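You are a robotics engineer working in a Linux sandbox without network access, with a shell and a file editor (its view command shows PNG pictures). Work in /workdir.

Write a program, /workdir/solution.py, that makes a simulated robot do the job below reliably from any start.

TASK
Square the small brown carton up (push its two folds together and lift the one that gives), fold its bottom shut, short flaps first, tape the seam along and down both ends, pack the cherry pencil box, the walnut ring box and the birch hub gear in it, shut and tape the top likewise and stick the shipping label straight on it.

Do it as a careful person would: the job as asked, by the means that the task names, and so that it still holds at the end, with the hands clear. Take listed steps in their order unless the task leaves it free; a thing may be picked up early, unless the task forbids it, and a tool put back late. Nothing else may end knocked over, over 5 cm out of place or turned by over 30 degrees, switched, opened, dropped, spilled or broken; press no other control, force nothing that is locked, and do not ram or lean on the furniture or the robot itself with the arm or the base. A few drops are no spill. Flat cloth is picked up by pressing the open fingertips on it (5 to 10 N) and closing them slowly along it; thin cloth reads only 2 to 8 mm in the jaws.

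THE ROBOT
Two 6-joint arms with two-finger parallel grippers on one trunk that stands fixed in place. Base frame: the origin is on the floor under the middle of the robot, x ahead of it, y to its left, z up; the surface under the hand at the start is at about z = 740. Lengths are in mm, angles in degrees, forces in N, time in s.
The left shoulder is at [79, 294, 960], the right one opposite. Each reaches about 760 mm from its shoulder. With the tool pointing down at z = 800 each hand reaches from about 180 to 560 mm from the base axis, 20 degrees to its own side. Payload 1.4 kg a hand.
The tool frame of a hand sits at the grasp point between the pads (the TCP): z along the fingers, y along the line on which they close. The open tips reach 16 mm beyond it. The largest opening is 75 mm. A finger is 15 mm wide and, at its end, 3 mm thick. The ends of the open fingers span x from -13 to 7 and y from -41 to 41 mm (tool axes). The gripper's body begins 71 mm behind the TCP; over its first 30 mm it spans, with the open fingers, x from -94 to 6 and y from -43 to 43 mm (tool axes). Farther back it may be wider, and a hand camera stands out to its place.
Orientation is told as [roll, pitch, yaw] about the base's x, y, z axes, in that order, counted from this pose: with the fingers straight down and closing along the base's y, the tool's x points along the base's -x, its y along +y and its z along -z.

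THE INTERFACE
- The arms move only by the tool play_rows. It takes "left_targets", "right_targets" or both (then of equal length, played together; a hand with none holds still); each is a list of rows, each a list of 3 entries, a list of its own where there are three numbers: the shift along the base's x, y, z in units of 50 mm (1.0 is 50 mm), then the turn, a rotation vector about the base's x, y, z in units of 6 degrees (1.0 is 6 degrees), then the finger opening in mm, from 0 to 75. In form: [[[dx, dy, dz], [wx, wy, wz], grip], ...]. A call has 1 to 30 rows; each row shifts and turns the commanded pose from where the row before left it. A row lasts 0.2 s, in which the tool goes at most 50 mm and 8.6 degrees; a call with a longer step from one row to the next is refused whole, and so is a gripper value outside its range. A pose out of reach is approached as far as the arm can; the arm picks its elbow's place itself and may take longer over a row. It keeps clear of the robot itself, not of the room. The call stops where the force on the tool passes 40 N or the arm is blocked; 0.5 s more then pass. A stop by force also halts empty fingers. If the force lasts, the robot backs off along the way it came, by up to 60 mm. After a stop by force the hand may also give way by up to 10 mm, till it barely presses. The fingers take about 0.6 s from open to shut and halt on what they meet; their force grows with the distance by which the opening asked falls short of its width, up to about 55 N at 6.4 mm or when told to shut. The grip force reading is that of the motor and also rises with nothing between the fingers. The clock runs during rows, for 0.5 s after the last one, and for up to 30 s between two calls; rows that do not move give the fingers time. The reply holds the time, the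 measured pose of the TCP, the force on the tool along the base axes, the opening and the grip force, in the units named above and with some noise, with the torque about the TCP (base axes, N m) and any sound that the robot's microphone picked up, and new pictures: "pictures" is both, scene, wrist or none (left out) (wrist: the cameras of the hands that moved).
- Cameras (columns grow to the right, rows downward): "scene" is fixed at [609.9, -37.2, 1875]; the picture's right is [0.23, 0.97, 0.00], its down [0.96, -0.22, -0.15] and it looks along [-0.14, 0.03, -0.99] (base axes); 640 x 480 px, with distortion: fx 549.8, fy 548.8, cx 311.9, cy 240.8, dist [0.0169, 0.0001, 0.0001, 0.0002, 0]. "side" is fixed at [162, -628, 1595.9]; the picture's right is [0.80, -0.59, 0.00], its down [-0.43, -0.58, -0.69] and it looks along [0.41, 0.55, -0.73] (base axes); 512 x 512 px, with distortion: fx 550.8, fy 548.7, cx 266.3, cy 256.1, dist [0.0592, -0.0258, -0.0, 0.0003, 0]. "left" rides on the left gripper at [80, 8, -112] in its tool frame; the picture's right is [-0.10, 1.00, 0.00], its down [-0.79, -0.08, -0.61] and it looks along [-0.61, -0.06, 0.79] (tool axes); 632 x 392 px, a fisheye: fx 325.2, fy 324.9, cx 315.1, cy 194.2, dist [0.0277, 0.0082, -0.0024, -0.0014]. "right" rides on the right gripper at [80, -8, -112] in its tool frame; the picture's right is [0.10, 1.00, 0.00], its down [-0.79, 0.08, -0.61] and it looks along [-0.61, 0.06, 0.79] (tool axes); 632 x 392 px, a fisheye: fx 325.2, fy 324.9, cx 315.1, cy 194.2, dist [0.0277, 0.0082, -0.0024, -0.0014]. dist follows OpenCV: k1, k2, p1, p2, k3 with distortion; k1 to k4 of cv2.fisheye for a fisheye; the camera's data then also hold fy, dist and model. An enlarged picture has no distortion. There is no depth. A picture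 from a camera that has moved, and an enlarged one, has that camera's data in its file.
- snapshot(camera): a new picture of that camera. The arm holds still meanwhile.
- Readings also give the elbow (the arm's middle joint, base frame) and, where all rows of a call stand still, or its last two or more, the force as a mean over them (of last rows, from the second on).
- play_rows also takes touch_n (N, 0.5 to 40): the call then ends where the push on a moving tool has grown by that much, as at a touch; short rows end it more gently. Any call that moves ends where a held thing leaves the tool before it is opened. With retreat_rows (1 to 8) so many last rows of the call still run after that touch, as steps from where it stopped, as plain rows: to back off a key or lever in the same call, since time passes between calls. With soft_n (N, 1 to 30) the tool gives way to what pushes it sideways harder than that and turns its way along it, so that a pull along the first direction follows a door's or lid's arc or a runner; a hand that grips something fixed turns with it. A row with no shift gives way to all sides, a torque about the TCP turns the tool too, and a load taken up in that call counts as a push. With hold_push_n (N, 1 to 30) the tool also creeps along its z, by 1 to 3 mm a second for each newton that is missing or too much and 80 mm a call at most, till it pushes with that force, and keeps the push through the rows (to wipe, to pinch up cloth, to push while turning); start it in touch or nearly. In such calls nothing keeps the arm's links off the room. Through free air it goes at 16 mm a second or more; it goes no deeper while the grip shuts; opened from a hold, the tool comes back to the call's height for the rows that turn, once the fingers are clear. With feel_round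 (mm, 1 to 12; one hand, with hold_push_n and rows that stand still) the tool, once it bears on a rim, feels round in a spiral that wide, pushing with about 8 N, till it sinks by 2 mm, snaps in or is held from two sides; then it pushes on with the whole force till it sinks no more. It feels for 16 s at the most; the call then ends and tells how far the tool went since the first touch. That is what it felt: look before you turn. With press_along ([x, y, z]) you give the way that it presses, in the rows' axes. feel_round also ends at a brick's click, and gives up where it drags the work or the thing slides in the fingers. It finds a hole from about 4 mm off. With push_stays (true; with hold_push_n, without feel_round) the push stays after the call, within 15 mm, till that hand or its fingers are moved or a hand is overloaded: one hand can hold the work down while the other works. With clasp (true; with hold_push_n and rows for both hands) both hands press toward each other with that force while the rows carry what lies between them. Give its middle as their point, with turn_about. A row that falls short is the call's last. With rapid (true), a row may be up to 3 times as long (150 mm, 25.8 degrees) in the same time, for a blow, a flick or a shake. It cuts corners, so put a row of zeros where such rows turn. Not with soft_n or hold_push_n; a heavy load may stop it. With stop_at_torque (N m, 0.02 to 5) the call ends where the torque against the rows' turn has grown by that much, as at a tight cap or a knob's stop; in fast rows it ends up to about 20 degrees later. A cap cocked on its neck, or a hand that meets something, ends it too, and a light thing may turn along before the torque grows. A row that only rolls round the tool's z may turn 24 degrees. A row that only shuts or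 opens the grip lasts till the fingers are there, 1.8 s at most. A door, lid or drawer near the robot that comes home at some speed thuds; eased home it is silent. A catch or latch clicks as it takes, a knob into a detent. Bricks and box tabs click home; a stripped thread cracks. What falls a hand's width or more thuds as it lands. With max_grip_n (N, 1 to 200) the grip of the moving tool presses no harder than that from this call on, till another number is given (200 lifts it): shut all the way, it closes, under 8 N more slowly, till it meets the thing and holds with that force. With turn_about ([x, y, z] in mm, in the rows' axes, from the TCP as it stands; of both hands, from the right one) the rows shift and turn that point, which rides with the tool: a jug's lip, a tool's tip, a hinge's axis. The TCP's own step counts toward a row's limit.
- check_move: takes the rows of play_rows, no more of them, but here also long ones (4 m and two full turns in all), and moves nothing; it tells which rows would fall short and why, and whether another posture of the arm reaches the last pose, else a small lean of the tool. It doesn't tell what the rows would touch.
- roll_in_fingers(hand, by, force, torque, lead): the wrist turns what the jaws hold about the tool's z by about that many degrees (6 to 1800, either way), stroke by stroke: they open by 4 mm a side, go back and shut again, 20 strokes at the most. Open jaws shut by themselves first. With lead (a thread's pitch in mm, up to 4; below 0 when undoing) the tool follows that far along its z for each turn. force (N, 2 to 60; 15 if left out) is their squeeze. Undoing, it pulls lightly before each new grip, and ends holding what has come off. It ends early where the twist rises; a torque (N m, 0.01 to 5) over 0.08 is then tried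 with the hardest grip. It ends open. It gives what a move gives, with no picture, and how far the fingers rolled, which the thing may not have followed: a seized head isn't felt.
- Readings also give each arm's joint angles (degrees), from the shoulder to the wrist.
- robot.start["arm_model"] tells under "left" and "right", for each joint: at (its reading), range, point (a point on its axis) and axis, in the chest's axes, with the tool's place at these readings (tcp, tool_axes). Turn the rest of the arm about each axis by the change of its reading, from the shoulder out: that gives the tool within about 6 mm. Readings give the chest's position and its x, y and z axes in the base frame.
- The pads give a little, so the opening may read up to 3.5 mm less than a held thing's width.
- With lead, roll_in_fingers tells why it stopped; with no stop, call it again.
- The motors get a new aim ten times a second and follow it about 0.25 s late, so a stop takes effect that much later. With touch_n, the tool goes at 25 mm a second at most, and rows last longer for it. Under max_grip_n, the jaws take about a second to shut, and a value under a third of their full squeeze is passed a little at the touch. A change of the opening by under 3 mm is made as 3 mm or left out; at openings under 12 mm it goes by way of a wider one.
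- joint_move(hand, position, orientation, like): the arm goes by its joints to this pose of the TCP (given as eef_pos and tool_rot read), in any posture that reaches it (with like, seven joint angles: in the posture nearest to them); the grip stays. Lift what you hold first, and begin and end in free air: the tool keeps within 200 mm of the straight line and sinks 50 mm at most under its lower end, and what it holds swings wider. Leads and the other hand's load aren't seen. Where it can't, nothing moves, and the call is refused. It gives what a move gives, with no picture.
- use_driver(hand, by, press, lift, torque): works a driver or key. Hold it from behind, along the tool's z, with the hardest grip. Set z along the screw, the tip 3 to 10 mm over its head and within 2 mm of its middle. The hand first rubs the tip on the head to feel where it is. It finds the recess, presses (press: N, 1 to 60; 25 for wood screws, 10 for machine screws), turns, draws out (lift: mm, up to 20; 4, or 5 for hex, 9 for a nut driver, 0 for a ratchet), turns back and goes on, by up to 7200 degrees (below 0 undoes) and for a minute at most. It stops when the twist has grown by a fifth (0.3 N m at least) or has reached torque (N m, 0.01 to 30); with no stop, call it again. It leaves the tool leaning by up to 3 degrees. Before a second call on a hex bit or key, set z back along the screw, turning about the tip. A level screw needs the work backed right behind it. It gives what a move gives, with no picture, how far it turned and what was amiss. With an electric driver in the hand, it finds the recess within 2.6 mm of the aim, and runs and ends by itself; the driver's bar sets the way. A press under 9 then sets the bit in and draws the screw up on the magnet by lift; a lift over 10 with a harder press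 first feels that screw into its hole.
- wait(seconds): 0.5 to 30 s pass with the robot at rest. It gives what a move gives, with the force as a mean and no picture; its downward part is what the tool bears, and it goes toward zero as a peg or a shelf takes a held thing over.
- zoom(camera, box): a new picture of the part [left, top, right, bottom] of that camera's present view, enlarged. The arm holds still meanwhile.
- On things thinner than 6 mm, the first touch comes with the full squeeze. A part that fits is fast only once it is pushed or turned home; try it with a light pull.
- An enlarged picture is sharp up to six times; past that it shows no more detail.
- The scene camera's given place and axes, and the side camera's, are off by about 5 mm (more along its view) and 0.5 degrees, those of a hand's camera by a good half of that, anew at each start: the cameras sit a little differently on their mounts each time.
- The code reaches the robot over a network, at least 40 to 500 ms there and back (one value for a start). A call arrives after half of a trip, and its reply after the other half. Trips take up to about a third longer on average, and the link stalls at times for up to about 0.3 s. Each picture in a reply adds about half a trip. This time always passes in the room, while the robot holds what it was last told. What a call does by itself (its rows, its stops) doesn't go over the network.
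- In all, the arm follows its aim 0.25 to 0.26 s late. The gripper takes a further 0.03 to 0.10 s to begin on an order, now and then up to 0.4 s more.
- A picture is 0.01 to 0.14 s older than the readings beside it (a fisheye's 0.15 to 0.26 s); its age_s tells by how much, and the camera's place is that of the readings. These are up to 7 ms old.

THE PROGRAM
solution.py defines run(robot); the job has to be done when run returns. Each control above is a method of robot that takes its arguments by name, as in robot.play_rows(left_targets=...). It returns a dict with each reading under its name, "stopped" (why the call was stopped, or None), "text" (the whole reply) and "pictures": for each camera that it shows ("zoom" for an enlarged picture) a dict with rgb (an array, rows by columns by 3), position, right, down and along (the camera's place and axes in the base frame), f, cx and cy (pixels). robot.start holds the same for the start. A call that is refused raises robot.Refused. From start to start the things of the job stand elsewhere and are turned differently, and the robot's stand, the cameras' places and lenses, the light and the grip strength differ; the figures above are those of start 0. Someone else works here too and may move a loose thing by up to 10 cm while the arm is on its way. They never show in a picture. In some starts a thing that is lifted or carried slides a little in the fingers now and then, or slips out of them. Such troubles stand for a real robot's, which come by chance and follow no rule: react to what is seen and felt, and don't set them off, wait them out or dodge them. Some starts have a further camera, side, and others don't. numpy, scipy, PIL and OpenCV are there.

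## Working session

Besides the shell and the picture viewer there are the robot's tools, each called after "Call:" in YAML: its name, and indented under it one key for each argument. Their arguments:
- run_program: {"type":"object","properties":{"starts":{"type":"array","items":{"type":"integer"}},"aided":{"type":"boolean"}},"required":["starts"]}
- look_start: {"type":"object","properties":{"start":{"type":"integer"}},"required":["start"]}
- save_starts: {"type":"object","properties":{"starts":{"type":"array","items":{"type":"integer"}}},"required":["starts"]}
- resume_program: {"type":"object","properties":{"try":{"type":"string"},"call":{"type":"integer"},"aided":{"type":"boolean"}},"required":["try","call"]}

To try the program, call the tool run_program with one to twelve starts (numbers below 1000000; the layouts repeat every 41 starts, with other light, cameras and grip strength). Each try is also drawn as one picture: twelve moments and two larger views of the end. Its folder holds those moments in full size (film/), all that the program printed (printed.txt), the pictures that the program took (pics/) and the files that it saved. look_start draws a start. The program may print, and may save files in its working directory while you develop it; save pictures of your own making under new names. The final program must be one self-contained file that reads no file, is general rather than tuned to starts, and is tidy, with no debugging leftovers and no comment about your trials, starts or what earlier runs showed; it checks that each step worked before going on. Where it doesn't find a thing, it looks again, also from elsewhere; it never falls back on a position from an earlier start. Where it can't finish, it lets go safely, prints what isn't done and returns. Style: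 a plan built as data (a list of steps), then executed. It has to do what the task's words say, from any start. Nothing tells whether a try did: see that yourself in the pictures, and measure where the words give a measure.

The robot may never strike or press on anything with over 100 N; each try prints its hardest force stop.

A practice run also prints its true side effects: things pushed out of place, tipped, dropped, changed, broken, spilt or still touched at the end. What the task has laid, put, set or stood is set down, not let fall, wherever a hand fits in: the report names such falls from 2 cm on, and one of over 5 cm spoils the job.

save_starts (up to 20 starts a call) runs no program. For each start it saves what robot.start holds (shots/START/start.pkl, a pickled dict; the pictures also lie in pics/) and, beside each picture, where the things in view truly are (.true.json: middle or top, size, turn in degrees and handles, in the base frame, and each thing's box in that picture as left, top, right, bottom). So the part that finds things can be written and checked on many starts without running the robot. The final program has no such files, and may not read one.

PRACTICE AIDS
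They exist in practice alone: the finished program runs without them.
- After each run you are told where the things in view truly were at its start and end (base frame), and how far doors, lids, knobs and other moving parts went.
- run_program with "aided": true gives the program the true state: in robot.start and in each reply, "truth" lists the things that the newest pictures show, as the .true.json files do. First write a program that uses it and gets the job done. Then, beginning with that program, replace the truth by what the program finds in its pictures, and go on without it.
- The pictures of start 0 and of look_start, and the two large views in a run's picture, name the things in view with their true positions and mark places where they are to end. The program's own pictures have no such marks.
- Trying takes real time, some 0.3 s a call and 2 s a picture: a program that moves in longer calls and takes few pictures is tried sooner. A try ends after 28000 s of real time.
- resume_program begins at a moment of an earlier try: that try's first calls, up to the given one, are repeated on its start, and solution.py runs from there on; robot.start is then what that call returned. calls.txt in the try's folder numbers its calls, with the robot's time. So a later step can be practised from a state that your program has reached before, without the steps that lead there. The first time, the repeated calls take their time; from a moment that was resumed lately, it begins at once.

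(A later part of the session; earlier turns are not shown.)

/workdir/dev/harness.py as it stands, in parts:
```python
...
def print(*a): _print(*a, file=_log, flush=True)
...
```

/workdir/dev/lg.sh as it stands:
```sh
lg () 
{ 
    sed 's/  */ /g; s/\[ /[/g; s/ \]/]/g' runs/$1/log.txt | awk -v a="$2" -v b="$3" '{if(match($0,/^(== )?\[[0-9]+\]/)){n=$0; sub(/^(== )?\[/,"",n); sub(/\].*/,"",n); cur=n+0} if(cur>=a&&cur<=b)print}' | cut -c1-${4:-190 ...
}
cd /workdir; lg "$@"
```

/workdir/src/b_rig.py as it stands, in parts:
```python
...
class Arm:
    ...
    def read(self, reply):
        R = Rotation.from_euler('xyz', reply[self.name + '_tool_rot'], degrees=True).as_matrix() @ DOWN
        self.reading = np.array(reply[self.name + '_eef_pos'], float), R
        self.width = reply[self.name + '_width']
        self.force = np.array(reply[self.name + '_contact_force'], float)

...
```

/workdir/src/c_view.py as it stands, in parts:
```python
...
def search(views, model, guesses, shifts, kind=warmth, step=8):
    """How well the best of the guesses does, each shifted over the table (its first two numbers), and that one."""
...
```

```bash
cd /workdir; cat src/h_tape.py src/m_plan.py
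```

```text
# ----------------------------------------------------------------------------- the tape gun

ROLLER, ROLLER_RADIUS = vec(141.5, -50.5, 31), 12.0
FOR_TURNING = [Hold(RIGHT, GUN, (x, -17.5, 8), tool(0, lean), worth=worth) for x, lean, worth in
               ((-60, 32, 25), (-55, 16, 15), (-48, 0, 8), (-45, -12, 4))]
FOR_TAPING = Hold(RIGHT, GUN, (-47, -17.5, 9), aim(tan(15) * X - Z, X))


def place_for_gun(job, hold):
    """The place nearest to the gun's own where the right hand can leave it by this hold and take it for taping."""
    home, others = job.taken[GUN][0], job.blocks(GUN)
    places = [shift + a * Z + home for shift in grid(165, 15) for a in range(0, 91, 6)]

    def cost(place):
        return norm((place - home) * LEVEL + (turn(place[2] * Z) - turn(home[2] * Z)) @ GUN.middle) + (place - home)[2] / 4

    for place in sorted(places, key=cost):
        if min(h.ease(job, place, []) for h in (FOR_TAPING, hold)) > 3:
            balls = GUN.cover(place)
            if (min(block.gap(balls) for block in others) > 15 and job.margin(balls[:, :3]).min() > 10
                    and min(h.ease(job, place, others) for h in (FOR_TAPING, hold)) > 3):
                return place
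    raise Fault('there is no room to turn the tape gun')


def turn_gun(job):
    """Turns the gun on the table, since the wrist cannot roll far enough to take it for taping as it lies."""
    if FOR_TAPING.ease(job, job.places[GUN], job.blocks(GUN)) < 3:
        hold = pick(job, *FOR_TURNING)
        put(job, hold, place_for_gun(job, hold))
        job.park(RIGHT)


def return_gun(job):
    home = with_room(job, GUN, job.taken[GUN][0])
    if norm(job.places[GUN] - job.taken[GUN][0]) > 20:
        ease = [min(hold.ease(job, home, job.blocks(GUN)), 0) for hold in FOR_TURNING]
        put(job, pick(job, *(hold for hold, e in zip(FOR_TURNING, ease) if e > max(ease) - 4)), home)
        job.park(RIGHT)


def take_gun(job):
    job.park(RIGHT)
    job.right.point = pick(job, FOR_TAPING).in_hand(ROLLER)


def rolling(box, along, up, lean=0, push=None):
    """The gun hanging over the seam with its roller here, its handle leaning toward the left end."""
    down = sin(lean) * box.u - cos(lean) * Z
    return At(box.at(along, 0, up), aim(-box.w, down) @ FOR_TAPING.R, None, push)


def press_roller(job, at):
    """Presses the roller on, and learns from where it comes to rest how far off it was believed to be."""
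    arm, way = job.right, unit(at.push[:3])
    job.move(rows=4, right=at)
    job.rig.rest()
    beyond = (arm.now.p - at.p) @ way
    print('   beyond', beyond, arm.now.p - at.p)
    if abs(beyond) > 22:
        raise Fault('the roller does not bear on the carton')
    arm.point = arm.point - beyond * way @ arm.now.R


def on_far_edge(box, up=0, push=STILL):
    return At(box.at(-62, 56, 5 + up), aim(tan(52) * box.u - tan(37) * box.w - Z, -box.u), 0, push)


WALL, TOP = LENGTH / 2 + BOARD + ROLLER_RADIUS, BOARD / 2 + ROLLER_RADIUS


def roll(job, speed, *poses):
    job.move(speed, right=[rolling(job.box, *pose) for pose in poses])


def tape_right_end(job):
    box, u = job.box, job.box.u
    job.go(right=rolling(box, WALL + 35, 45, 0, STILL))
    job.rig.heard.clear()
    roll(job, 15, (WALL + 22, 0), (WALL + 18, -50))
    job.rig.settle(RIGHT)
    roll(job, 5, (WALL + 2, -50))
    press_roller(job, rolling(box, WALL, -50, 0, -5.5 * u))
    roll(job, 6, (WALL, -48), (WALL, -7)); job.see('wall')
    if 'rip' not in job.rig.heard:
        raise Fault('the tape does not take')
    job.move(rows=2, right=At(push=STILL))
    roll(job, 5, (WALL + 1, 6), (WALL - 7, TOP + 2), (WALL - 21, TOP + 2)); job.where('over')
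    press_roller(job, rolling(box, WALL - 21, TOP, 0, -7 * Z))
    roll(job, 8, (WALL - 23, TOP), (45, TOP, 0, -9 * Z)); job.see('top')


def tape_left_end(job):
    box, u = job.box, job.box.u
    job.move(rows=3, left=At(push=STILL))
    job.move(15, left=[raised(job.left.goal, 25), on_far_edge(box, 25)])
    job.move(6, left=on_far_edge(box))
    job.move(rows=4, left=on_far_edge(box, 0, -20 * Z)); job.rig.show('edge'); job.rig.seen()
    roll(job, 10, (-30, TOP, 25, -7 * Z), (22 - WALL, TOP, 50, -6 * Z)); job.see('end',-90)
    job.move(rows=2, right=At(push=STILL))
    roll(job, 5, (7 - WALL, TOP + 2, 55), (-WALL - 3, 5, 55), (-WALL - 2, -9, 55)); job.where('round')
    press_roller(job, rolling(box, -WALL, -9, 55, 5 * u)); job.see('left',-110)
    job.rig.seen()
    roll(job, 6, (-WALL, -11, 55), (-WALL, -50, 55)); job.see('down',-110)


def cut_tape(job):
    """Tips the gun until its blade bites."""
    u = job.box.u
    job.rig.heard.clear()
    for lean in (22, 12, 4):
        roll(job, 6, (-WALL, -52, lean + 20, 2.5 * u), (-WALL - 3, -53, lean + 11, u), (-WALL - 12, -53, lean, STILL)); job.where('22')
        roll(job, 12, (-WALL - 35, -45, lean - 7))
        if 'snap' in job.rig.heard:
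            roll(job, 12, (-WALL - 35, 0, 15)); job.rig.seen()
            return
    raise Fault('the tape is not cut')


def lay_gun_down(job):
    job.move(rows=3, left=At(push=STILL))
    job.move(left=backed(job.left.goal, 70))
    job.box = job.box.but(**dict.fromkeys(NUMBERS[4:], 90))
    job.park(LEFT)
    put(job, FOR_TAPING, job.taken[GUN][-1])
    job.park(RIGHT)


def check_shut(job):
    box = job.find_box(free=HANDS, states=({}, {NEAR: 48, FAR: 48}, {NEAR: 48}, {FAR: 48}), shear=2, near=4, far=4)
    if min(box[NEAR], box[FAR]) < 70:
        raise Fault('the flaps have sprung open')

# ----------------------------------------------------------------------------- the plan

def choose_places(job):
    """Within what the arms can reach, where to open the carton and where to shut it, clear of the things that stay."""
    def roomiest(balls, liked, xs, ys, dislike):
        places = np.array([(x, y, liked[2]) for x in xs for y in ys], float)
        return places[np.argmax(np.minimum(job.room(np.array(balls), places), 35) - norm((places - liked) * dislike))]

    fingers = [(x, y, z, r) for x in (-205, 205) for y, z, r in ((0, 15, 15), (20, 55, 25), (70, 80, 20), (50, 110, 45))]
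    job.opening_place = roomiest([*FLAT_CARTON.balls, *fingers], (435, -50, -85), range(410, 436, 5), range(-100, 61, 10), (0.3, 0.05, 0))
    corners = [(x, y, z, 3) for x in (-113, 113) for y in (-78, -40, 0, 40, 78) for z in (3, 70)]
    gun = [(147, y, 54, 14) for y in (-20, 20)] + [(206, 0, 160, 60)]
    job.spot = roomiest(corners + gun, (432, -55, WORK_YAW), range(402, 443, 5), range(-75, -34, 5), (0.4, 0.4, 0))[:2]


class Step:
    """Actions that are tried again from the first if one of them fails."""

    def __init__(self, text, *actions, tries=3):
        self.text, self.actions, self.tries = text, actions, tries


def shutting(end):
    return [Step(f'fold the {end} shut, short flaps first, and take the tape gun',
                 shift_box, fold_short_flaps, trap_short_flaps, fold_near_flap, hold_long_flaps, take_gun),
            Step(f"tape the {end}'s seam along and down both ends", tape_right_end, tape_left_end, cut_tape, tries=1),
            Step('lay the tape gun down', lay_gun_down),
            Step(f'see that the {end} stays shut', check_shut)]


PLAN = [Step('find the table', find_table),
        Step('find the things on it', survey),
        Step('choose the places of work', choose_places, Job.study_box),
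        Step('move the goods out of the way', make_room),
        Step('open the flat carton', open_flat, tries=5),
        Step('stand it bottom up', stand_on_flaps),
        Step('square it up', square_up),
        *(Step(f'crease the {flap} short flap', partial(crease_short_flap, flap=flap)) for flap in (RIGHT, LEFT)),
        Step('turn the tape gun for the taping', turn_gun),
        *shutting('bottom'),
        Step('turn the carton over', bring_to_turning, turn_over, tries=1),
        *(Step(f'pack the {thing.name}', partial(pack, thing=thing)) for thing in PACKING),
        *shutting('top'),
        Step('put the tape gun back', return_gun),
        Step('take the label off the feeder', take_label),
        Step('lay the label on the carton', lay_label),
        Step('press the label down', press_label),
        Step('draw the hands clear', lambda job: job.park(*HANDS))]

LET_GO = [dict(zip(NUMBERS[4:], angles)) for angles in            # how the flaps come to rest when the shutting is broken off
          ((24, 24, 0, 0), (55, 55, 0, 0), (88, 55, 0, 0), (88, 86, 0, 30), (88, 88, 25, 33), (88, 88, 48, 33), (88, 88, 48, 48))]


def back_off(job, hand):
    """Lets go and draws the hand clear; what it carries is put back."""
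    arm = job.arms[hand]
    job.move(rows=3, **{hand: At(arm.now.p, push=STILL)})
    if job.held and job.held.hand == hand and holds_it(job, job.held):
        job.move(10, **{hand: raised(arm.goal, np.clip(TABLE + 200 - arm.goal.p[2], 20, 190))})
        put(job, job.held, job.taken[job.held.thing][-1])
    arm.point, arm.load, arm.cargo = TIP, None, None
    if job.rig.gap(hand, arm.q, arm.grip, job.loose()) < 30:
        job.move(rows=3, **{hand: At(grip=min(75, arm.width + 25 * (arm.width > 1.2)))})
        ways = [raised(backed(arm.goal, back), up) for back, up in ((60, 0), (45, 25), (25, 50), (0, 60))]
        spare = [min(arm.leeway(at), job.rig.gap(hand, arm.joints(at), arm.grip, []) - 20, 0) for at in ways]
        job.move(15, **{hand: ways[np.argmax(spare)]})


def let_go_of_all(job):
    """Frees and parks both hands, as far as that can be done."""
    for action in (back_off, Job.park):
        for hand in (RIGHT, LEFT):
            try:
                action(job, hand)
            except Fault as fault:
                print(f'The {hand} hand is not clear: {fault}.')
    job.held = None


def look_again(job):
    for thing in job.taken:
        if thing not in job.places and thing not in job.packed:
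            discover(job, thing, look_round(job, {}), {})
    if job.box and job.box.shear > 70 and job.box[RIGHT] > 10:
        job.study_box(looks=1, states=[{}, *LET_GO], shear=4, **dict.fromkeys(NUMBERS[4:], 8))
    elif job.box:
        job.find_box(free=HANDS, shear=5)


def carry_out(job, step):
    for attempt in range(step.tries):
        try:
            if attempt:
                look_again(job)
            for action in step.actions:
                action(job)
            return True
        except Fault as fault:
            print(f'Could not {step.text}: {fault}.')
            let_go_of_all(job)
    return False


def run(robot):
    job = Job(Rig(robot))
    for done, step in enumerate(PLAN):
        if not carry_out(job, step):
            print('Not done: ' + '; '.join(step.text for step in PLAN[done:]) + '.')
            return
    print('The carton is packed, taped and labelled.')
```

```bash
cd /workdir; cat dev/harness.py; cat dev/e.py; cat dev/x.sh; cat dev/l2.sh dev/sum.sh; cat dev/st.py; ls runs | tail -15
```

```text
# ---- dev harness
import pickle, json, traceback, sys
np.set_printoptions(precision=1, suppress=True, linewidth=220, formatter={"float_kind": lambda v: f"{v:.1f}".replace(".0", "")})
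_log = open('log.txt', 'a') if __name__ == '<run_path>' else None
_print = print
def print(*a): _print(*a, file=_log, flush=True)
def dproject(c, P):
    d = P - c['position']; return np.stack([c['cx'] + c['f'] * (d @ c['right']) / (d @ c['along']), c['cy'] + c['f'] * (d @ c['down']) / (d @ c['along'])], -1)
THINGS = {t.name: t for t in (*ITEMS, LABEL, GUN, PLACARD, FLAT_CARTON)}
def _enc(o):
    if isinstance(o, Thing): return '@' + o.name
    if type(o).__module__ in ('<run_path>', '__main__', __name__) and hasattr(o, '__dict__') and not callable(o): return ('__obj__', type(o).__name__, _enc(o.__dict__))
    if isinstance(o, dict): return {_enc(k): _enc(v) for k, v in o.items()}
    if isinstance(o, list): return [_enc(v) for v in o]
    return o
def _dec(o):
    if isinstance(o, str) and o[:1] == '@': return THINGS[o[1:]]
    if isinstance(o, tuple) and len(o) == 3 and isinstance(o[0], str) and o[0] == '__obj__':
        x = object.__new__(globals()[o[1]]); x.__dict__.update(_dec(o[2])); return x
    if isinstance(o, dict): return {_dec(k): _dec(v) for k, v in o.items()}
    if isinstance(o, list): return [_dec(v) for v in o]
    return o
def load_states(run):
    import os
    if os.path.exists(f'/workdir/runs/{run}/states.pkl'): return pickle.load(open(f'/workdir/runs/{run}/states.pkl', 'rb'))
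    st = {}
    with open(f'/workdir/runs/{run}/states.log', 'rb') as f:
        while f.peek(1): st.update(pickle.load(f))
    return st
class DevRig(Rig):
    def __init__(s, robot, resume=None):
        if resume: robot.start['pictures'] = load_states(resume[0]).get(-2) or pickle.load(open(f'/workdir/shots/{resume[0].split("start")[1]}/start.pkl', 'rb'))['pictures']
        for h in HANDS:
            for k, v in (('_tool_rot', [0, 0, 0]), ('_eef_pos', [400, 300 * SIDE[h], 900]), ('_width', 0), ('_contact_force', [0, 0, 0])): robot.start.setdefault(h + k, v)
        Rig.__init__(s, robot); s.n = 0; s.mem = {}; s.states = {}; s.written = set()
        if resume:
            st = load_states(resume[0]); s.states = {k: v for k, v in st.items() if k <= resume[1]}
            d = _dec(pickle.loads(st[resume[1]])); s.arms, s.mem, s.n = d['arms'], d['mem'], resume[1]; s.left, s.right = s.arms[LEFT], s.arms[RIGHT]; s.dcams = st[-1]; s.eyes.scene_error, s.eyes.doubt = d['eyes']; [a.__dict__.setdefault('trim', np.zeros(6)) for a in s.arms.values()]
        else: s.states[-2] = {'scene': robot.start['pictures']['scene']}; s.dcams = s.states[-1] = {k: {**robot.start['pictures'][k], 'rgb': robot.start['pictures'][k]['rgb'].shape} for k in ('scene', 'side') if k in robot.start['pictures']}
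    def keep(s):
        if hasattr(s, 'job'): s.mem['job'] = {k: v for k, v in s.job.__dict__.items() if k not in ('rig', 'eyes', 'arms', 'move', 'left', 'right')}
        s.states[s.n] = pickle.dumps(_enc(dict(arms=s.arms, mem=s.mem, eyes=(s.eyes.scene_error, s.eyes.doubt))))
        with open('states.log', 'ab') as f: pickle.dump({k: v for k, v in s.states.items() if k == s.n or k not in s.written}, f); s.written = set(s.states)
    def call(s, control, **a):
        r = Rig.call(s, control, **a); s.n += 1
        if control == 'play_rows':
            x = [l for l in r['text'].splitlines() if not l.startswith(('clock', 'left_', 'right_', 'chest')) and 'joints allow' not in l and 'stops so far' not in l and 'picture' not in l]
            if x or r['stopped']: print(f'   [{s.n}] >>', str(x)[:170])
        s.keep(); return r
    def show(s, tag='', hands=HANDS):
        if not getattr(s, 'verbose', False): return
        t = f"[{s.n}] {tag} t={s.reply.get('clock')}"
        for h in hands:
            a = s.arms[h]; t += f"\n    {h[0]} p={a.now.p} e={a.now.p-a.goal.p} er={turn_of(a.now.R@a.goal.R.T)} F={a.force} w={a.width} q={np.round(a.q).astype(int)}"
        print(t); s.keep()
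    def dsave(s, name, p):
        cv2.imwrite(f'v{s.n:03d}_{name}.png', p['rgb'][:, :, ::-1])
        pickle.dump(dict(cam={k: v for k, v in p.items() if k != 'rgb'}, truth=s.reply.get('truth'), arms=_enc(s.arms)), open(f'v{s.n:03d}_{name}.pkl', 'wb'))
    def dlook(s, cam, P, size, name):
        if cam in HANDS: s.dsave(name, s.call('snapshot', camera=cam)['pictures'][cam]); return
        if cam not in s.dcams: cam = 'scene'
        c = s.dcams[cam]; u = dproject(c, np.asarray(P, float)); h, w = c['rgb'][:2]
        k = size / 2 * c['f'] / norm(P - np.array(c['position'])); kx = k * w / h
        s.dsave(name, s.call('zoom', camera=cam, box=[int(b) for b in (max(0, u[0] - kx), max(0, u[1] - k), min(w, u[0] + kx), min(h, u[1] + k))])['pictures']['zoom'])
    def oracle(s, **paths):
        import re
        rows = {}
        for h, path in paths.items():
            a = copy.copy(s.arms[h]); last = a.sent; rows[h + '_targets'] = []
            for at in path:
                p, R = a.command(At(grip=0, push=STILL).after(a.goal).after(a.goal) if at is None else at.after(a.goal)); rows[h + '_targets'].append([((p - last[0]) / 50).tolist(), (turn_of(R @ last[1].T) / 6).tolist(), float(a.grip)]); last = p, R
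        if 'DRY' in globals(): return ''
        t = s.robot.check_move(**rows)['text']; m = re.findall(r'(\w)\w+ hand would fall short: row (\d+).*?: (.*?); short by ([\d.]+)', t)
        return ' '.join(f'{h}{k}{"A" if "other arm" in w else "B" if "body" in w else "J"}' for h, k, w, d in m) or ('ok' if 'every row' in t else t[:60])
    def truth(s):
        t = s.reply.get('truth') or []
        if isinstance(t, dict): t = t['things']
        return {x['name'].replace('small brown carton ', ''): x for x in t}
    def carton(s):
        T = s.truth(); o = ''
        if 'small brown carton' in T:
            x = T['small brown carton']; o += f"C {x['centre']} yaw {x['yaw']} tilt {x['tilt']} "
        o += ' '.join(f"{''.join(w[0] for w in k.split())}={x['now']:.0f}" for k, x in sorted(T.items(), key=lambda kv: kv[0].split()[1:]+kv[0].split()[:1]) if 'now' in x)
        print('   ', o)
    def seen(s):
        if 'DRY' in globals(): return
        s.call('snapshot', camera='scene'); s.carton()
    def sketch(s, views, blocks, name, others=()):
        for k, v in enumerate(views):
            v = s.eyes.updated(v); im = np.ascontiguousarray(v.rgb[:, :, ::-1].astype(np.uint8))
            for p in outline(v, blocks)[2]: cv2.circle(im, tuple(int(round(c * 8)) for c in p), 9, (0, 255, 0), -1, cv2.LINE_AA, 3)
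            cv2.imwrite(f'v{s.n:03d}_{name}{k}.png', im)
class DevJob(Job):
    def __init__(s, robot, resume=None):
        rig = DevRig(robot, resume); Job.__init__(s, rig); s.sk = True
        s.__dict__.update(rig.mem.get('job', {})); rig.job = s
    def fit_box(s, views, **spread):
        if 'DRY' in globals(): return True
        pickle.dump(_enc(dict(views=[dict(v.__dict__, rgb=v.rgb.astype(np.uint8), images={}) for v in views], box=s.box, spread=spread, arms=s.arms, eyes=(s.eyes.scene_error, s.eyes.doubt), truth=s.rig.truth())), open(f'f{s.rig.n:03d}.pkl', 'wb'))
        b0 = s.box; e0 = {h: a.now.p for h, a in s.arms.items()}; ok = Job.fit_box(s, views, **spread); z, cov, cnt = s.eyes.last
        T = s.rig.truth(); x = T.get('small brown carton'); t = ''
        if x:
            f = s.box.crease(NEAR)[0] - 50.5 * s.box.up
            if s.box.stance == UPRIGHT: f = s.box.crease(FAR)[0] - 50.5 * Z
            t = f"err {f - x['centre']} {wrap(s.box.yaw - x['yaw'], 180):.1f}"
        print(f"[{s.rig.n}] fit {ok} {s.box.numbers} d={(s.box.numbers - b0.numbers)[:4]} cnt={cnt.tolist()} |s|={norm(z[len(spread) + 3:]):.1f} {t}"); s.rig.carton()
        if s.sk: s.rig.sketch(views, s.box.plates(), 'fit')
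        s.rig.keep(); return ok
    def where(job, n): job.rig.rest(); box=job.box; A=np.c_[box.u,box.w,Z]; print(f'[{job.rig.n}]',n,(job.right.now.p-box.at())@A,'er',turn_of(job.right.now.R@job.right.goal.R.T)@A,'F',job.right.force@A); job.rig.keep()
    def see(job, n, al=90, up=-10): job.where(n); job.rig.dlook('side', job.box.at(al,0,up), 260, n)
    def fit_thing(s, views, thing, *a):
        if 'DRY' in globals(): return True
        pickle.dump(_enc(dict(views=[dict(v.__dict__, rgb=v.rgb.astype(np.uint8), images={}) for v in views], place=s.places[thing], thing=thing.name, arms=s.arms, eyes=(s.eyes.scene_error, s.eyes.doubt), truth=s.rig.truth())), open(f't{s.rig.n:03d}.pkl', 'wb'))
        p0 = s.places[thing]; ok = Job.fit_thing(s, views, thing, *a); z, cov, cnt = s.eyes.last; p = s.places[thing]
        t = [f"true {x['centre']} {x['yaw']}" for k, x in s.rig.truth().items() if thing.name in k and 'feeder' not in k]
        print(f"[{s.rig.n}] {thing.name} {ok} {p} d={p - p0} cnt={cnt.tolist()} |s|={norm(z[3:]):.1f}", *t)
        if s.sk: s.rig.sketch(views, thing.model(p), 'fit')
        s.rig.keep(); return ok
if 'DRY' in globals(): Eyes.look = lambda s, *a, **k: None; Rig.rest = lambda s: None
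def run(robot):
    try: exp(robot)
    except Exception: print(traceback.format_exc()[-1200:])
def drive(robot, resume=None, first=None, last=None, verbose=True):
    j = DevJob(robot, resume); j.rig.verbose = verbose; j.sk = False
    if first is None: first = getattr(j, 'step', 0)
    for k, step in list(enumerate(PLAN))[first:last]:
        j.step = k; j.rig.keep(); print(f'== [{j.rig.n}] {k} {step.text} t={j.rig.reply.get("clock")}')
        if not carry_out(j, step): print('== GAVE UP'); break
    else: j.step = k + 1; j.rig.keep(); print(f'== [{j.rig.n}] END t={j.rig.reply.get("clock")}')
    return j
def which(robot, *cands):
    import re
    t = robot.start.get('clock')
    if t is None: t = float(re.search(r'clock:? *([\d.]+)', robot.start['text']).group(1))
    def at(c): return float([l for l in open(f'/workdir/runs/{c[0]}/calls.txt') if l.split()[0] == str(c[1])][0].split()[1])
    return min(cands, key=lambda c: abs(at(c) - t))
def step_of(text, k=0): return [i for i, s in enumerate(PLAN) if text in s.text][k]
def exp(robot):
    drive(robot)
#!/bin/bash
cd /workdir; cat src/[a-z]_*.py dev/harness.py dev/e.py > solution.py; python3 -m py_compile solution.py
#!/bin/bash
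cd /workdir; r=$(ls runs | sort | tail -1); bash dev/lg.sh ${1:-$r} ${2:-0} ${3:-9999} ${4:-150} | sed 's/er=\[[^]]*\]//; s/q=\[.*//; s/\b[a-z]*f=-*0 //g'
#!/bin/bash
# per start: faults and where it ended
cd /workdir; n=${1:-$(ls -d runs/* | sort | tail -1 | sed 's/runs.//; s/_.*//')}
for d in $(ls -d runs/${n}_* | sort -t t -k3 -n); do echo "## $d"; grep -E "^(==|Could|The |Trace|.*Error|   \[[0-9]+\] >>)" $d/log.txt | grep -v "\[.stops so far: [0-9]*.\]" | awk '/^== \[/{last=$0; next} {if(last!="")print last; last=""; print} END{if(last!="")print last}' | cut -c1-${2:-200}; done
# load a logged state offline: job = state(run, call)
exec(open('/workdir/dev/k.py').read())
_h=open('/workdir/dev/harness.py').read(); exec(_h[_h.index('THINGS ='):_h.index('class DevRig')])
class FR: Refused=RuntimeError
def state(run,n):
    st=load_states(run); n=max(k for k in st if k<=n); d=_dec(pickle.loads(st[n])); FR.start=pickle.load(open(f'/workdir/shots/0/start.pkl','rb'))
    r=Rig(FR); r.arms=d['arms']; r.left,r.right=r.arms[LEFT],r.arms[RIGHT]; j=Job(r); j.__dict__.update(d['mem'].get('job',{})); return j
091_start25
091_start35
091_start5
092_start41
092_start42
092_start43
092_start48
092_start50
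092_start53
092_start56
092_start59
092_start66
092_start67
092_start74
092_start76
```

```bash
cd /workdir; dev/sum.sh 092 200 | grep -v heard | head -120
```

```text
## runs/092_start41
== [190] 10 fold the bottom shut, short flaps first, and take the tape gun t=341.9
Could not fold the bottom shut, short flaps first, and take the tape gun: the near flap does not give.
== [332] 11 tape the bottom's seam along and down both ends t=551.5
== [390] 14 turn the carton over t=None
Could not turn the carton over: the right arm cannot reach there.
== GAVE UP
## runs/092_start42
== [195] 10 fold the bottom shut, short flaps first, and take the tape gun t=378.1
Could not fold the bottom shut, short flaps first, and take the tape gun: the near flap is not shut.
== [327] 11 tape the bottom's seam along and down both ends t=600.0
   [352] >> ['stopped in row 4 (left hand): the arm was blocked; the commanded pose is now the measured one']
   [353] >> ['stopped in row 5 (left hand): the arm was blocked; the commanded pose is now the measured one']
Could not tape the bottom's seam along and down both ends: the move was cut short: stopped in row 5 (left hand): the arm was blocked; the commanded pose is now the measured one.
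== GAVE UP
## runs/092_start43
== [221] 10 fold the bottom shut, short flaps first, and take the tape gun t=394.1
Could not fold the bottom shut, short flaps first, and take the tape gun: the near flap does not give.
== [347] 11 tape the bottom's seam along and down both ends t=583.8
Could not tape the bottom's seam along and down both ends: the tape does not take.
== GAVE UP
## runs/092_start48
== [334] 11 tape the bottom's seam along and down both ends t=521.0
   [361] >> ['stopped in row 6 (left hand): the arm was blocked (hand on something outside); the commanded pose is now the measured one']
   [362] >> ['stopped in row 5 (left hand): the arm was blocked; the commanded pose is now the measured one']
Could not tape the bottom's seam along and down both ends: the move was cut short: stopped in row 5 (left hand): the arm was blocked; the commanded pose is now the measured one.
== GAVE UP
## runs/092_start50
== [241] 10 fold the bottom shut, short flaps first, and take the tape gun t=405.1
Could not fold the bottom shut, short flaps first, and take the tape gun: the near flap does not give.
== [361] 11 tape the bottom's seam along and down both ends t=582.3
Could not tape the bottom's seam along and down both ends: the tape does not take.
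== GAVE UP
## runs/092_start53
== [283] 11 tape the bottom's seam along and down both ends t=502.2
   [291] >> ['stopped in row 1 (right hand): the arm was blocked; the commanded pose is now the measured one']
== [395] 15 pack the hub gear t=None
Could not pack the hub gear: the hub gear does not reach the bottom of the carton.
Could not pack the hub gear: the hub gear is not to be seen.
Could not pack the hub gear: the hub gear is not to be seen.
== GAVE UP
## runs/092_start56
== [263] 11 tape the bottom's seam along and down both ends t=482.9
== [564] 19 tape the top's seam along and down both ends t=977.3
== [621] 22 put the tape gun back t=None
   [642] >> ['stopped in row 7 (right hand): the held thing left the tool; the commanded pose is now the measured one']
Could not put the tape gun back: the move was cut short: stopped in row 7 (right hand): the held thing left the tool; the commanded pose is now the measured one.
== [732] 25 press the label down t=1270.9
The label is 1.4 degrees off straight.
== [755] END t=None
## runs/092_start59
== [273] 11 tape the bottom's seam along and down both ends t=504.0
   [299] >> ['stopped in row 4 (left hand): the arm was blocked (hand on something outside); the commanded pose is now the measured one']
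   [300] >> ['stopped in row 5 (left hand): the arm was blocked; the commanded pose is now the measured one']
Could not tape the bottom's seam along and down both ends: the move was cut short: stopped in row 5 (left hand): the arm was blocked; the commanded pose is now the measured one.
== GAVE UP
## runs/092_start66
== [188] 9 turn the tape gun for the taping t=304.1
   [203] >> ['stopped in row 1 (right hand): the force on the tool passed its limit at 40 N (the readings are from after the stop); the commanded pose is now the measured one']
Could not turn the tape gun for the taping: the move was cut short: stopped in row 1 (right hand): the force on the tool passed its limit at 40 N (the readings are from after the stop); the commanded 
== [318] 11 tape the bottom's seam along and down both ends t=507.8
== [626] 19 tape the top's seam along and down both ends t=957.4
== [684] 22 put the tape gun back t=None
   [705] >> ['stopped in row 1 (right hand): the force on the tool passed its limit at 40 N (the readings are from after the stop); the commanded pose is now the measured one']
Could not put the tape gun back: the move was cut short: stopped in row 1 (right hand): the force on the tool passed its limit at 40 N (the readings are from after the stop); the commanded pose is now
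   [737] >> ['stopped in row 1 (right hand): the force on the tool passed its limit at 40 N (the readings are from after the stop); the commanded pose is now the measured one']
Could not put the tape gun back: the move was cut short: stopped in row 1 (right hand): the force on the tool passed its limit at 40 N (the readings are from after the stop); the commanded pose is now
   [770] >> ['stopped in row 2 (right hand): the force on the tool passed its limit at 40 N (the readings are from after the stop); the commanded pose is now the measured one']
Could not put the tape gun back: the move was cut short: stopped in row 2 (right hand): the force on the tool passed its limit at 40 N (the readings are from after the stop); the commanded pose is now
== GAVE UP
## runs/092_start67
== [253] 10 fold the bottom shut, short flaps first, and take the tape gun t=461.7
Could not fold the bottom shut, short flaps first, and take the tape gun: the near flap does not give.
Could not fold the bottom shut, short flaps first, and take the tape gun: the near flap does not give.
== [432] 11 tape the bottom's seam along and down both ends t=747.2
   [459] >> ['stopped in row 5 (left hand): the arm was blocked; the commanded pose is now the measured one']
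Could not tape the bottom's seam along and down both ends: the move was cut short: stopped in row 5 (left hand): the arm was blocked; the commanded pose is now the measured one.
== GAVE UP
## runs/092_start74
== [43] 3 move the goods out of the way t=82.7
Could not move the goods out of the way: the ring box is out of reach.
Could not move the goods out of the way: the ring box is out of reach.
Could not move the goods out of the way: the ring box is out of reach.
== GAVE UP
## runs/092_start76
== [329] 11 tape the bottom's seam along and down both ends t=555.4
   [355] >> ['stopped in row 6 (left hand): the arm was blocked (hand on something outside); the commanded pose is now the measured one']
   [356] >> ['stopped in row 5 (left hand): the arm was blocked (hand on something outside); the commanded pose is now the measured one']
Could not tape the bottom's seam along and down both ends: the move was cut short: stopped in row 5 (left hand): the arm was blocked (hand on something outside); the commanded pose is now the measured
== GAVE UP
```

```bash
cd /workdir; bash dev/l2.sh 092_start43 221 365 170 | grep -v heard | cut -c1-175 | head -120
```

```text
== [221] 10 fold the bottom shut, short flaps first, and take the tape gun t=394.1
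[227] fit True [422.5 -39.4 -44 84.2 24.9 20.7 -1.5 -7.5] d=[-9.5 -4.4 -5 4.2] cnt=[[133, 133], [146, 131], [119, 107]] |s|=2.7 err [-0.9 0.1 0.5] 0.0
 C [365.0, -89.0, 866.0] yaw -44.0 tilt 90 bbf=-7 fbf=-2 lbf=22 rbf=22 ltf=-1 rtf=1 bw=95 lw=85 rw=85
[229] 92 t=411.7
 l p=[385 -9.1 915.2] e=[2.5 0.3 -1.9]  F=[1.2 -1.2 4.6] w=0.0 
 r p=[470.8 -77.3 907] e=[-3.2 -9.7 -10.6]  F=[-6.9 -2.5 0.4] w=0.0 
 C [372.0, -94.0, 866.0] yaw -44.0 tilt 90 bbf=-9 fbf=-2 lbf=96 rbf=103 btf=2 ltf=-1 rtf=1 bw=93 lw=87 rw=87
[231] 156 t=414.6
 l p=[351.3 20.8 852.1] e=[-12.6 8.2 -7.9]  F=[-2.2 2.6 0.5] w=0.0 
 r p=[468.6 -71.1 909.7] e=[-5.4 -3.6 -7.9]  F=[2.5 0.4 3.7] w=0.0 
 C [364.0, -86.0, 866.0] yaw -45.0 tilt 90 bbf=-9 fbf=-1 lbf=165 rbf=103 ltf=-1 rtf=1 bw=93 lw=87 rw=87
[238] fit True [419.8 -34.5 -44.9 86.5 88.1 90.1 -1.4 -9.6] d=[-2.7 4.9 -0.9 2.3] cnt=[[206, 169], [144, 130]] |s|=1.8 err [-1.4 -0.3 0.5] 0.1
 C [364.0, -85.0, 866.0] yaw -45.0 tilt 90 bbf=-9 fbf=-1 lbf=101 rbf=102 btf=2 rtf=1 bw=93 lw=87 rw=87
[240] pinch t=428.3
 l p=[420.9 81.4 961.8] e=[-0.1 -2 -2.6]  F=[0.6 -0.6 0.5] w=2.7 
[244] far t=436.5
 l p=[387.1 50.7 937.3] e=[1.9 3.3 -1.5]  F=[1.3 0.3 6.6] w=2.7 
 r p=[472 -112.1 1022.4] e=[2 -1.1 1.1]  F=[4.5 1.6 2.3] w=0.0 
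 C [372.0, -87.0, 866.0] yaw -43.0 tilt 90 bbf=63 fbf=-2 lbf=88 rbf=88 btf=1 ftf=2 ltf=-1 bw=90 lw=90 rw=90
[249] fit True [424.4 -32.4 -42.8 89.4 87.7 88.2 -0.4 66] d=[4.6 2.2 2.1 3] cnt=[[153, 143], [136, 114]] |s|=1.3 err [-0.2 0.1 0.5] 0.2
 C [372.0, -88.0, 866.0] yaw -43.0 tilt 90 bbf=63 fbf=-2 lbf=88 rbf=88 btf=1 ftf=2 ltf=-1 bw=90 lw=90 rw=90
[252] near 21.857142857142858 t=446.8
 l p=[386 60.7 936.8] e=[1.9 9.6 -2]  F=[5.1 8.5 2.8] w=2.7 
 r p=[373.8 -85 976.5] e=[-9.9 -10 -1.4]  F=[-11.9 -10.6 2.8] w=0.0 
 C [385.0, -76.0, 866.0] yaw -37.0 tilt 90 bbf=63 lbf=88 rbf=88 btf=1 ftf=-1 ltf=-1 bw=91 lw=89 rw=89
[254] near 45.57142857142857 t=448.5
 l p=[390.3 69.5 941.4] e=[4.1 16.1 -2.7]  F=[2.7 6.8 0.5] w=3.0 
 r p=[393.3 -71.6 949.5] e=[-8.5 -13.5 -14.4]  F=[-6.4 -7.7 3.9] w=0.0 
 C [395.0, -70.0, 867.0] yaw -34.0 tilt 90 bbf=58 fbf=16 lbf=88 rbf=87 btf=4 ltf=-1 bw=90 lw=90 rw=90
[256] near 93.0 t=451.0
 l p=[399.2 80.3 949.1] e=[8.8 22.4 -2.4]  F=[3 3.7 -0.1] w=3.0 
 r p=[405.7 -75.6 917.5] e=[-18.1 -21.6 -3.5]  F=[-4.3 -7.3 13.1] w=0.0 
 C [408.0, -64.0, 868.0] yaw -33.0 tilt 90 bbf=48 fbf=13 lbf=88 rbf=85 btf=10 ftf=-4 ltf=-1 bw=89 lw=91 rw=91
Could not fold the bottom shut, short flaps first, and take the tape gun: the near flap does not give.
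[275] fit True [436.3 -13.6 -38.6 90.9 85 84.3 3.7 34.5] d=[11.9 18.7 4.3 1.5] cnt=[[291, 272], [168, 154], [123, 108]] |s|=2.0 err [-0.5 -1.2 0.5] 0.4
 C [390.0, -73.0, 866.0] yaw -39.0 tilt 90 bbf=34 fbf=4 lbf=88 rbf=83 ftf=1 bw=88 lw=92 rw=92
[279] fit True [436.5 -13.9 -38.4 91.3 85.2 84.5 3.9 34] d=[0.2 -0.3 0.2 0.4] cnt=[[258, 241], [204, 172]] |s|=2.0 err [0.4 -1.9 0.5] 0.6
 C [390.0, -73.0, 866.0] yaw -39.0 tilt 90 bbf=34 fbf=4 lbf=88 rbf=83 btf=1 ftf=1 ltf=-1 bw=88 lw=92 rw=92
[281] pinch t=494.5
 l p=[398.3 77.4 958.2] e=[0.5 -2.7 1.4]  F=[-1 -0.4 0] w=2.7 
[282] far t=496.9
 l p=[388.8 61.7 941] e=[1 -5.9 2.2]  F=[1.4 -1.1 6.4] w=2.7 
 r p=[324.8 -350.6 1057.2] e=[0.6 -1.5 -1.8]  F=[1.5 -0.5 2.6] w=0.0 
 C [391.0, -81.0, 867.0] yaw -38.0 tilt 90 bbf=63 fbf=1 lbf=89 rbf=87 ftf=2 ltf=-1 bw=88 lw=92 rw=92
[287] fit True [436.6 -19.7 -38.2 91.8 84.9 87.5 3.4 66.2] d=[0.1 -5.8 0.2 0.4] cnt=[[178, 164], [115, 94]] |s|=1.2 err [0.2 -0.2 -0.5] -0.2
 C [391.0, -81.0, 867.0] yaw -38.0 tilt 90 bbf=63 fbf=1 lbf=89 rbf=87 ftf=2 ltf=-1 bw=88 lw=92 rw=92
[290] skew -7.1761155873402345 t=507.0
[293] fit True [438.2 -19.4 -37 91.4 84.4 87.4 13.4 67.6] d=[1.5 0.2 1.2 -0.4] cnt=[[158, 147], [86, 84]] |s|=0.9 err [-0.4 -0.6 0.5] 0.0
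 C [394.0, -81.0, 866.0] yaw -37.0 tilt 90 bbf=64 fbf=12 lbf=89 rbf=87 ftf=1 ltf=-1 bw=88 lw=92 rw=92
[294] skew -12.77640820446129 t=510.8
[297] fit True [440.7 -21 -36.8 91.3 84 87.4 13.7 68.8] d=[2.6 -1.5 0.2 -0.1] cnt=[[153, 140], [89, 85]] |s|=0.7 err [0.2 -0.2 0.5] 0.2
 C [396.0, -83.0, 866.0] yaw -37.0 tilt 90 bbf=64 fbf=12 lbf=89 rbf=87 ftf=1 ltf=-1 bw=88 lw=92 rw=92
[298] skew -17.902945121170887 t=514.9
[301] fit True [442.4 -21.8 -36.7 91.4 83.6 87.3 13.2 68.3] d=[1.7 -0.8 0.1 0.1] cnt=[[162, 145], [92, 85]] |s|=0.5 err [0.2 -0.2 0.5] 0.3
 C [398.0, -84.0, 866.0] yaw -37.0 tilt 90 bbf=65 fbf=12 lbf=89 rbf=87 ftf=1 ltf=-1 bw=88 lw=92 rw=92
[302] skew -23.37183297827238 t=518.9
[305] fit True [444.5 -23.1 -36.5 91.3 83.2 87.3 12.6 69.6] d=[2.1 -1.3 0.2 -0.1] cnt=[[146, 132], [95, 86]] |s|=0.4 err [-0.7 -0.6 0.5] 0.5
 C [401.0, -85.0, 866.0] yaw -37.0 tilt 90 bbf=65 fbf=12 lbf=89 rbf=87 ftf=1 ltf=-1 bw=88 lw=92 rw=92
[306] near 25.239138930114777 t=523.0
 l p=[394.5 56.3 938.9] e=[0.5 -0.5 0.1]  F=[5.2 3.3 2.5] w=2.7 
 r p=[391.7 -53.8 976.1] e=[0.7 0 -0.4]  F=[-8.4 -5.6 -0.1] w=0.0 
 C [400.0, -85.0, 866.0] yaw -37.0 tilt 90 bbf=65 fbf=29 lbf=89 rbf=87 ftf=1 ltf=-1 bw=88 lw=92 rw=92
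[308] near 47.82609262007652 t=524.6
 l p=[396.5 60.7 944.5] e=[2.4 -1 -0.8]  F=[4.4 3.8 0] w=2.7 
 r p=[405.5 -39.4 961.3] e=[-6 1.4 -0.7]  F=[-9.2 -6.1 3.7] w=0.0 
 C [400.0, -84.0, 866.0] yaw -37.0 tilt 90 bbf=57 fbf=50 lbf=89 rbf=89 btf=1 ftf=1 ltf=-1 bw=88 lw=92 rw=92
[310] near 93.0 t=527.1
 l p=[396.2 65.1 953] e=[3.1 -4.4 1.4]  F=[6.7 -4.5 -0.2] w=2.7 
 r p=[429.2 -39.4 925.1] e=[-11.1 3.7 4.1]  F=[-1.6 -0.2 8.8] w=0.0 
 C [398.0, -85.0, 866.0] yaw -37.0 tilt 90 bbf=45 fbf=90 lbf=90 rbf=90 ftf=2 ltf=-1 bw=88 lw=92 rw=92
[319] fit True [440.9 -24.6 -36 90.5 89.9 89.9 89.9 30.4] d=[-3.6 -1.4 0.5 -0.7] cnt=[[198, 175], [79, 79]] |s|=1.0 err [-1.6 0.2 0.5] -0.0
 C [398.0, -87.0, 866.0] yaw -36.0 tilt 90 bbf=32 fbf=90 lbf=90 rbf=90 ftf=2 rtf=1 bw=88 lw=92 rw=92
[322] far 53.46907953169879 t=544.2
 l p=[413.8 -1.6 954.1] e=[-9.6 -5.2 -7.2]  F=[1.6 1.8 5.4] w=25.8 
 r p=[431.1 -41.5 925] e=[-12.8 5.6 1.1]  F=[1 1.1 15] w=0.0 
 C [398.0, -87.0, 866.0] yaw -36.0 tilt 90 bbf=66 fbf=90 lbf=90 rbf=90 ftf=2 rtf=1 bw=88 lw=92 rw=92
[324] far 88.0 t=546.3
 l p=[410.1 -7.5 925.6] e=[-5.9 -1 0.2]  F=[-0.1 1.1 14.9] w=25.5 
 r p=[431.2 -41.6 924.9] e=[-12.7 5.5 1]  F=[0.6 2.5 14.7] w=0.0 
 C [398.0, -87.0, 866.0] yaw -36.0 tilt 90 bbf=90 fbf=90 lbf=90 rbf=90 ftf=2 ltf=-1 bw=88 lw=92 rw=92
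[330] fit True [444.6 -25.1 -36.4 92.1 89.9 89.9 91.3 91] d=[3.7 -0.5 -0.3 1.6] cnt=[[101, 81], [132, 103]] |s|=1.1 err [3.4 -1.2 0.5] -0.4
 C [398.0, -87.0, 866.0] yaw -36.0 tilt 90 bbf=90 fbf=90 lbf=90 rbf=90 ftf=2 ltf=-1 bw=88 lw=92 rw=92
[330] held t=None
 l p=[411.7 -3.8 925.2] e=[-4.4 2.7 2]  F=[-0.7 -0.3 23.4] w=25.5 
 r p=[441.4 -89.2 967.2] e=[2.1 -0.2 1]  F=[0.5 0.6 -1.6] w=0.0 
[335] tape gun True [480.1 -447.9 40.9] d=[7.1 -6.8 0.4] cnt=[[11, 11], [87, 87]] |s|=1.5 true [479.0, -446.0, 769.0] 40.0
[341] tape gun True [480 -446.6 41.1] d=[-0.2 1.3 0.2] cnt=[[11, 11], [92, 88]] |s|=0.6 true [479.0, -446.0, 769.0] 40.0
[346] grip t=581.3
 r p=[455.5 -492 747] e=[-0.6 -1.3 -2]  F=[3.7 -1.8 -0.3] w=21.9 
== [347] 11 tape the bottom's seam along and down both ends t=583.8
 beyond 2.3295253883444604 [-1.1 2.5 2.2]
[357] wall [125.3 -0.2 -11.3] er [-0.6 0.1 0.3] F [5.9 0 -8.6]
Could not tape the bottom's seam along and down both ends: the tape does not take.
== GAVE UP
```

```bash
cd /workdir; cat > dev/nf.py <<'E'
import glob,re,sys
for f in sorted(glob.glob('runs/09[0-9]_*/log.txt')+glob.glob('runs/08[5-9]_*/log.txt')):
    L=open(f).read().splitlines()
    idx=[i for i,l in enumerate(L) if re.match(r'\[\d+\] near [12]\d',l)]
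    for i in idx:
        prev=[l for l in L[max(0,i-6):i] if ' C [' in l][-1:]
        def short(l):
            d=dict(re.findall(r'(\w+)=(-?\d+)',l)); y=re.search(r'C (\[.*?\]) yaw (\S+)',l)
            if not y: return ''
            top='ftf' in d and abs(int(d.get('btf',0)))>40
            k='t' if top else 'b'
            return f"{'T' if top else 'B'} {y[1].replace('.0','')[:-6]} {y[2]} far={d.get('b'+k+'f')} near={d.get('f'+k+'f')} l={d.get('l'+k+'f')} r={d.get('r'+k+'f')} sh={d.get('lw')}"
        r=[l for l in L[i:i+4] if l.strip().startswith('r p=')][0]
        c=[l for l in L[i:i+5] if ' C [' in l]
        c2=[l for l in L[i+4:i+10] if ' C [' in l]
        print(f[5:-8], L[i].split()[0], short(prev[0]) if prev else '', '|', re.search(r' e=(\[.*?\])',r)[1], re.search(r'F=(\[.*?\])',r)[1], '|', short(c[0]) if c else '', '|', re.search(r'near=\S+',short(c2[0]))[0] if c2 and short(c2[0]) else '')
E
python3 dev/nf.py | sed 's/start//' | tail -50
```

```text
091_35 [311] B [378, -108 -42.0 far=63 near=-1 l=88 r=88 sh=89 | [2.7 -0.5 -0.5] [-7.7 -6.2 0.4] | B [379, -108 -41.0 far=64 near=22 l=88 r=88 sh=89 | near=47
091_5 [259] B [384, -110 -43.0 far=64 near=-2 l=90 r=88 sh=90 | [1.7 -2.3 -0.4] [-7.8 -5.6 0.8] | B [391, -111 -42.0 far=64 near=23 l=90 r=88 sh=90 | near=50
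091_5 [567] B [486, 11 -40.0 far=90 near=90 l=90 r=90 sh=90 | [-0.8 -1.9 -2.6] [-8.4 -6.6 1.8] | B [489, 9 -40.0 far=90 near=90 l=90 r=None sh=90 | near=57
092_41 [237] B [393, -123 -42.0 far=65 near=5 l=90 r=87 sh=92 | [-0.5 -2.8 -5.5] [-7.2 -5.3 0.2] | B [397, -121 -41.0 far=65 near=14 l=90 r=87 sh=92 | near=10
092_41 [289] B [412, -147 -38.0 far=65 near=6 l=89 r=87 sh=92 | [-0 -0.9 -2] [-7.5 -5 -0.1] | B [411, -146 -38.0 far=65 near=21 l=89 r=87 sh=92 | near=48
092_42 [230] B [352, -119 -40.0 far=64 near=3 l=90 r=88 sh=89 | [-0.5 -2.6 -2.5] [-6.9 -6.8 0.7] | B [354, -118 -40.0 far=64 near=14 l=90 r=88 sh=89 | near=11
092_42 [290] B [402, -110 -31.0 far=64 near=9 l=90 r=87 sh=91 | [4.2 -1.3 -1.1] [-9 -6.2 -0.1] | B [402, -110 -31.0 far=64 near=24 l=90 r=87 sh=91 | near=47
092_43 [252] B [372, -88 -43.0 far=63 near=-2 l=88 r=88 sh=90 | [-9.9 -10 -1.4] [-11.9 -10.6 2.8] | B [385, -76 -37.0 far=63 near=-0 l=88 r=88 sh=89 | near=16
092_43 [306] B [401, -85 -37.0 far=65 near=12 l=89 r=87 sh=92 | [0.7 0 -0.4] [-8.4 -5.6 -0.1] | B [400, -85 -37.0 far=65 near=29 l=89 r=87 sh=92 | near=50
092_48 [297] B [382, -108 -40.0 far=64 near=7 l=89 r=88 sh=91 | [-2.5 -1 -3.1] [-8.6 -5.6 0] | B [385, -106 -40.0 far=64 near=20 l=89 r=88 sh=91 | near=49
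092_50 [272] B [377, -111 -43.0 far=63 near=-1 l=88 r=88 sh=89 | [-1.9 -2 -4.9] [-8.5 -6.2 -0.3] | B [384, -112 -42.0 far=64 near=16 l=88 r=89 sh=88 | near=15
092_50 [324] B [382, -128 -37.0 far=64 near=10 l=88 r=88 sh=91 | [-1.3 -1.1 -2.5] [-7.3 -5.4 1.4] | B [382, -128 -37.0 far=64 near=25 l=88 r=88 sh=91 | near=50
092_53 [246] B [368, -119 -40.0 far=64 near=-2 l=90 r=88 sh=90 | [1.6 -1.6 2] [-7.5 -6.7 -0.6] | B [370, -121 -40.0 far=64 near=24 l=90 r=88 sh=91 | near=50
092_56 [226] B [375, -94 -44.0 far=64 near=-1 l=88 r=88 sh=89 | [0.3 -0.9 -0] [-8.7 -6.4 0] | B [376, -94 -44.0 far=64 near=24 l=88 r=88 sh=89 | near=50
092_56 [525] B [488, 6 -41.0 far=90 near=90 l=90 r=90 sh=89 | [1 -2.3 1.9] [-7.6 -5.9 1.7] | B [487, 6 -41.0 far=90 near=90 l=90 r=None sh=89 | near=57
092_59 [232] B [386, -112 -39.0 far=64 near=-1 l=90 r=89 sh=89 | [3 -4.2 -2.2] [-8 -7.1 0.1] | B [389, -114 -37.0 far=64 near=23 l=90 r=88 sh=89 | near=50
092_66 [275] B [370, -111 -45.0 far=62 near=-3 l=88 r=88 sh=89 | [0.3 -4.8 -3.4] [-8.1 -6.3 0.5] | B [373, -109 -44.0 far=63 near=21 l=88 r=88 sh=90 | near=49
092_66 [583] B [481, 3 -40.0 far=90 near=90 l=90 r=90 sh=90 | [-4.5 -8.1 -8.1] [-9.8 -7.9 0.8] | B [483, 6 -40.0 far=90 near=90 l=90 r=None sh=90 | near=57
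092_67 [288] B [380, -112 -40.0 far=64 near=-2 l=90 r=89 sh=88 | [2.4 -2.8 -3.1] [-7.8 -5.6 0.1] | B [383, -110 -39.0 far=64 near=13 l=90 r=89 sh=88 | near=17
092_67 [330] B [394, -97 -38.0 far=63 near=-5 l=90 r=89 sh=88 | [-9.1 -10.8 3.9] [-11.3 -10.5 4.4] | B [401, -91 -36.0 far=63 near=-4 l=90 r=89 sh=87 | near=18
092_67 [384] B [425, -110 -35.0 far=64 near=10 l=90 r=87 sh=92 | [2.6 -2.7 -1.9] [-7.6 -5.5 -1.1] | B [425, -110 -35.0 far=64 near=25 l=90 r=87 sh=92 | near=51
092_76 [286] B [393, -111 -38.0 far=64 near=-1 l=89 r=88 sh=90 | [2.4 -2.4 -2.3] [-6.9 -6 1.2] | B [399, -114 -37.0 far=65 near=22 l=89 r=88 sh=90 | near=50
```

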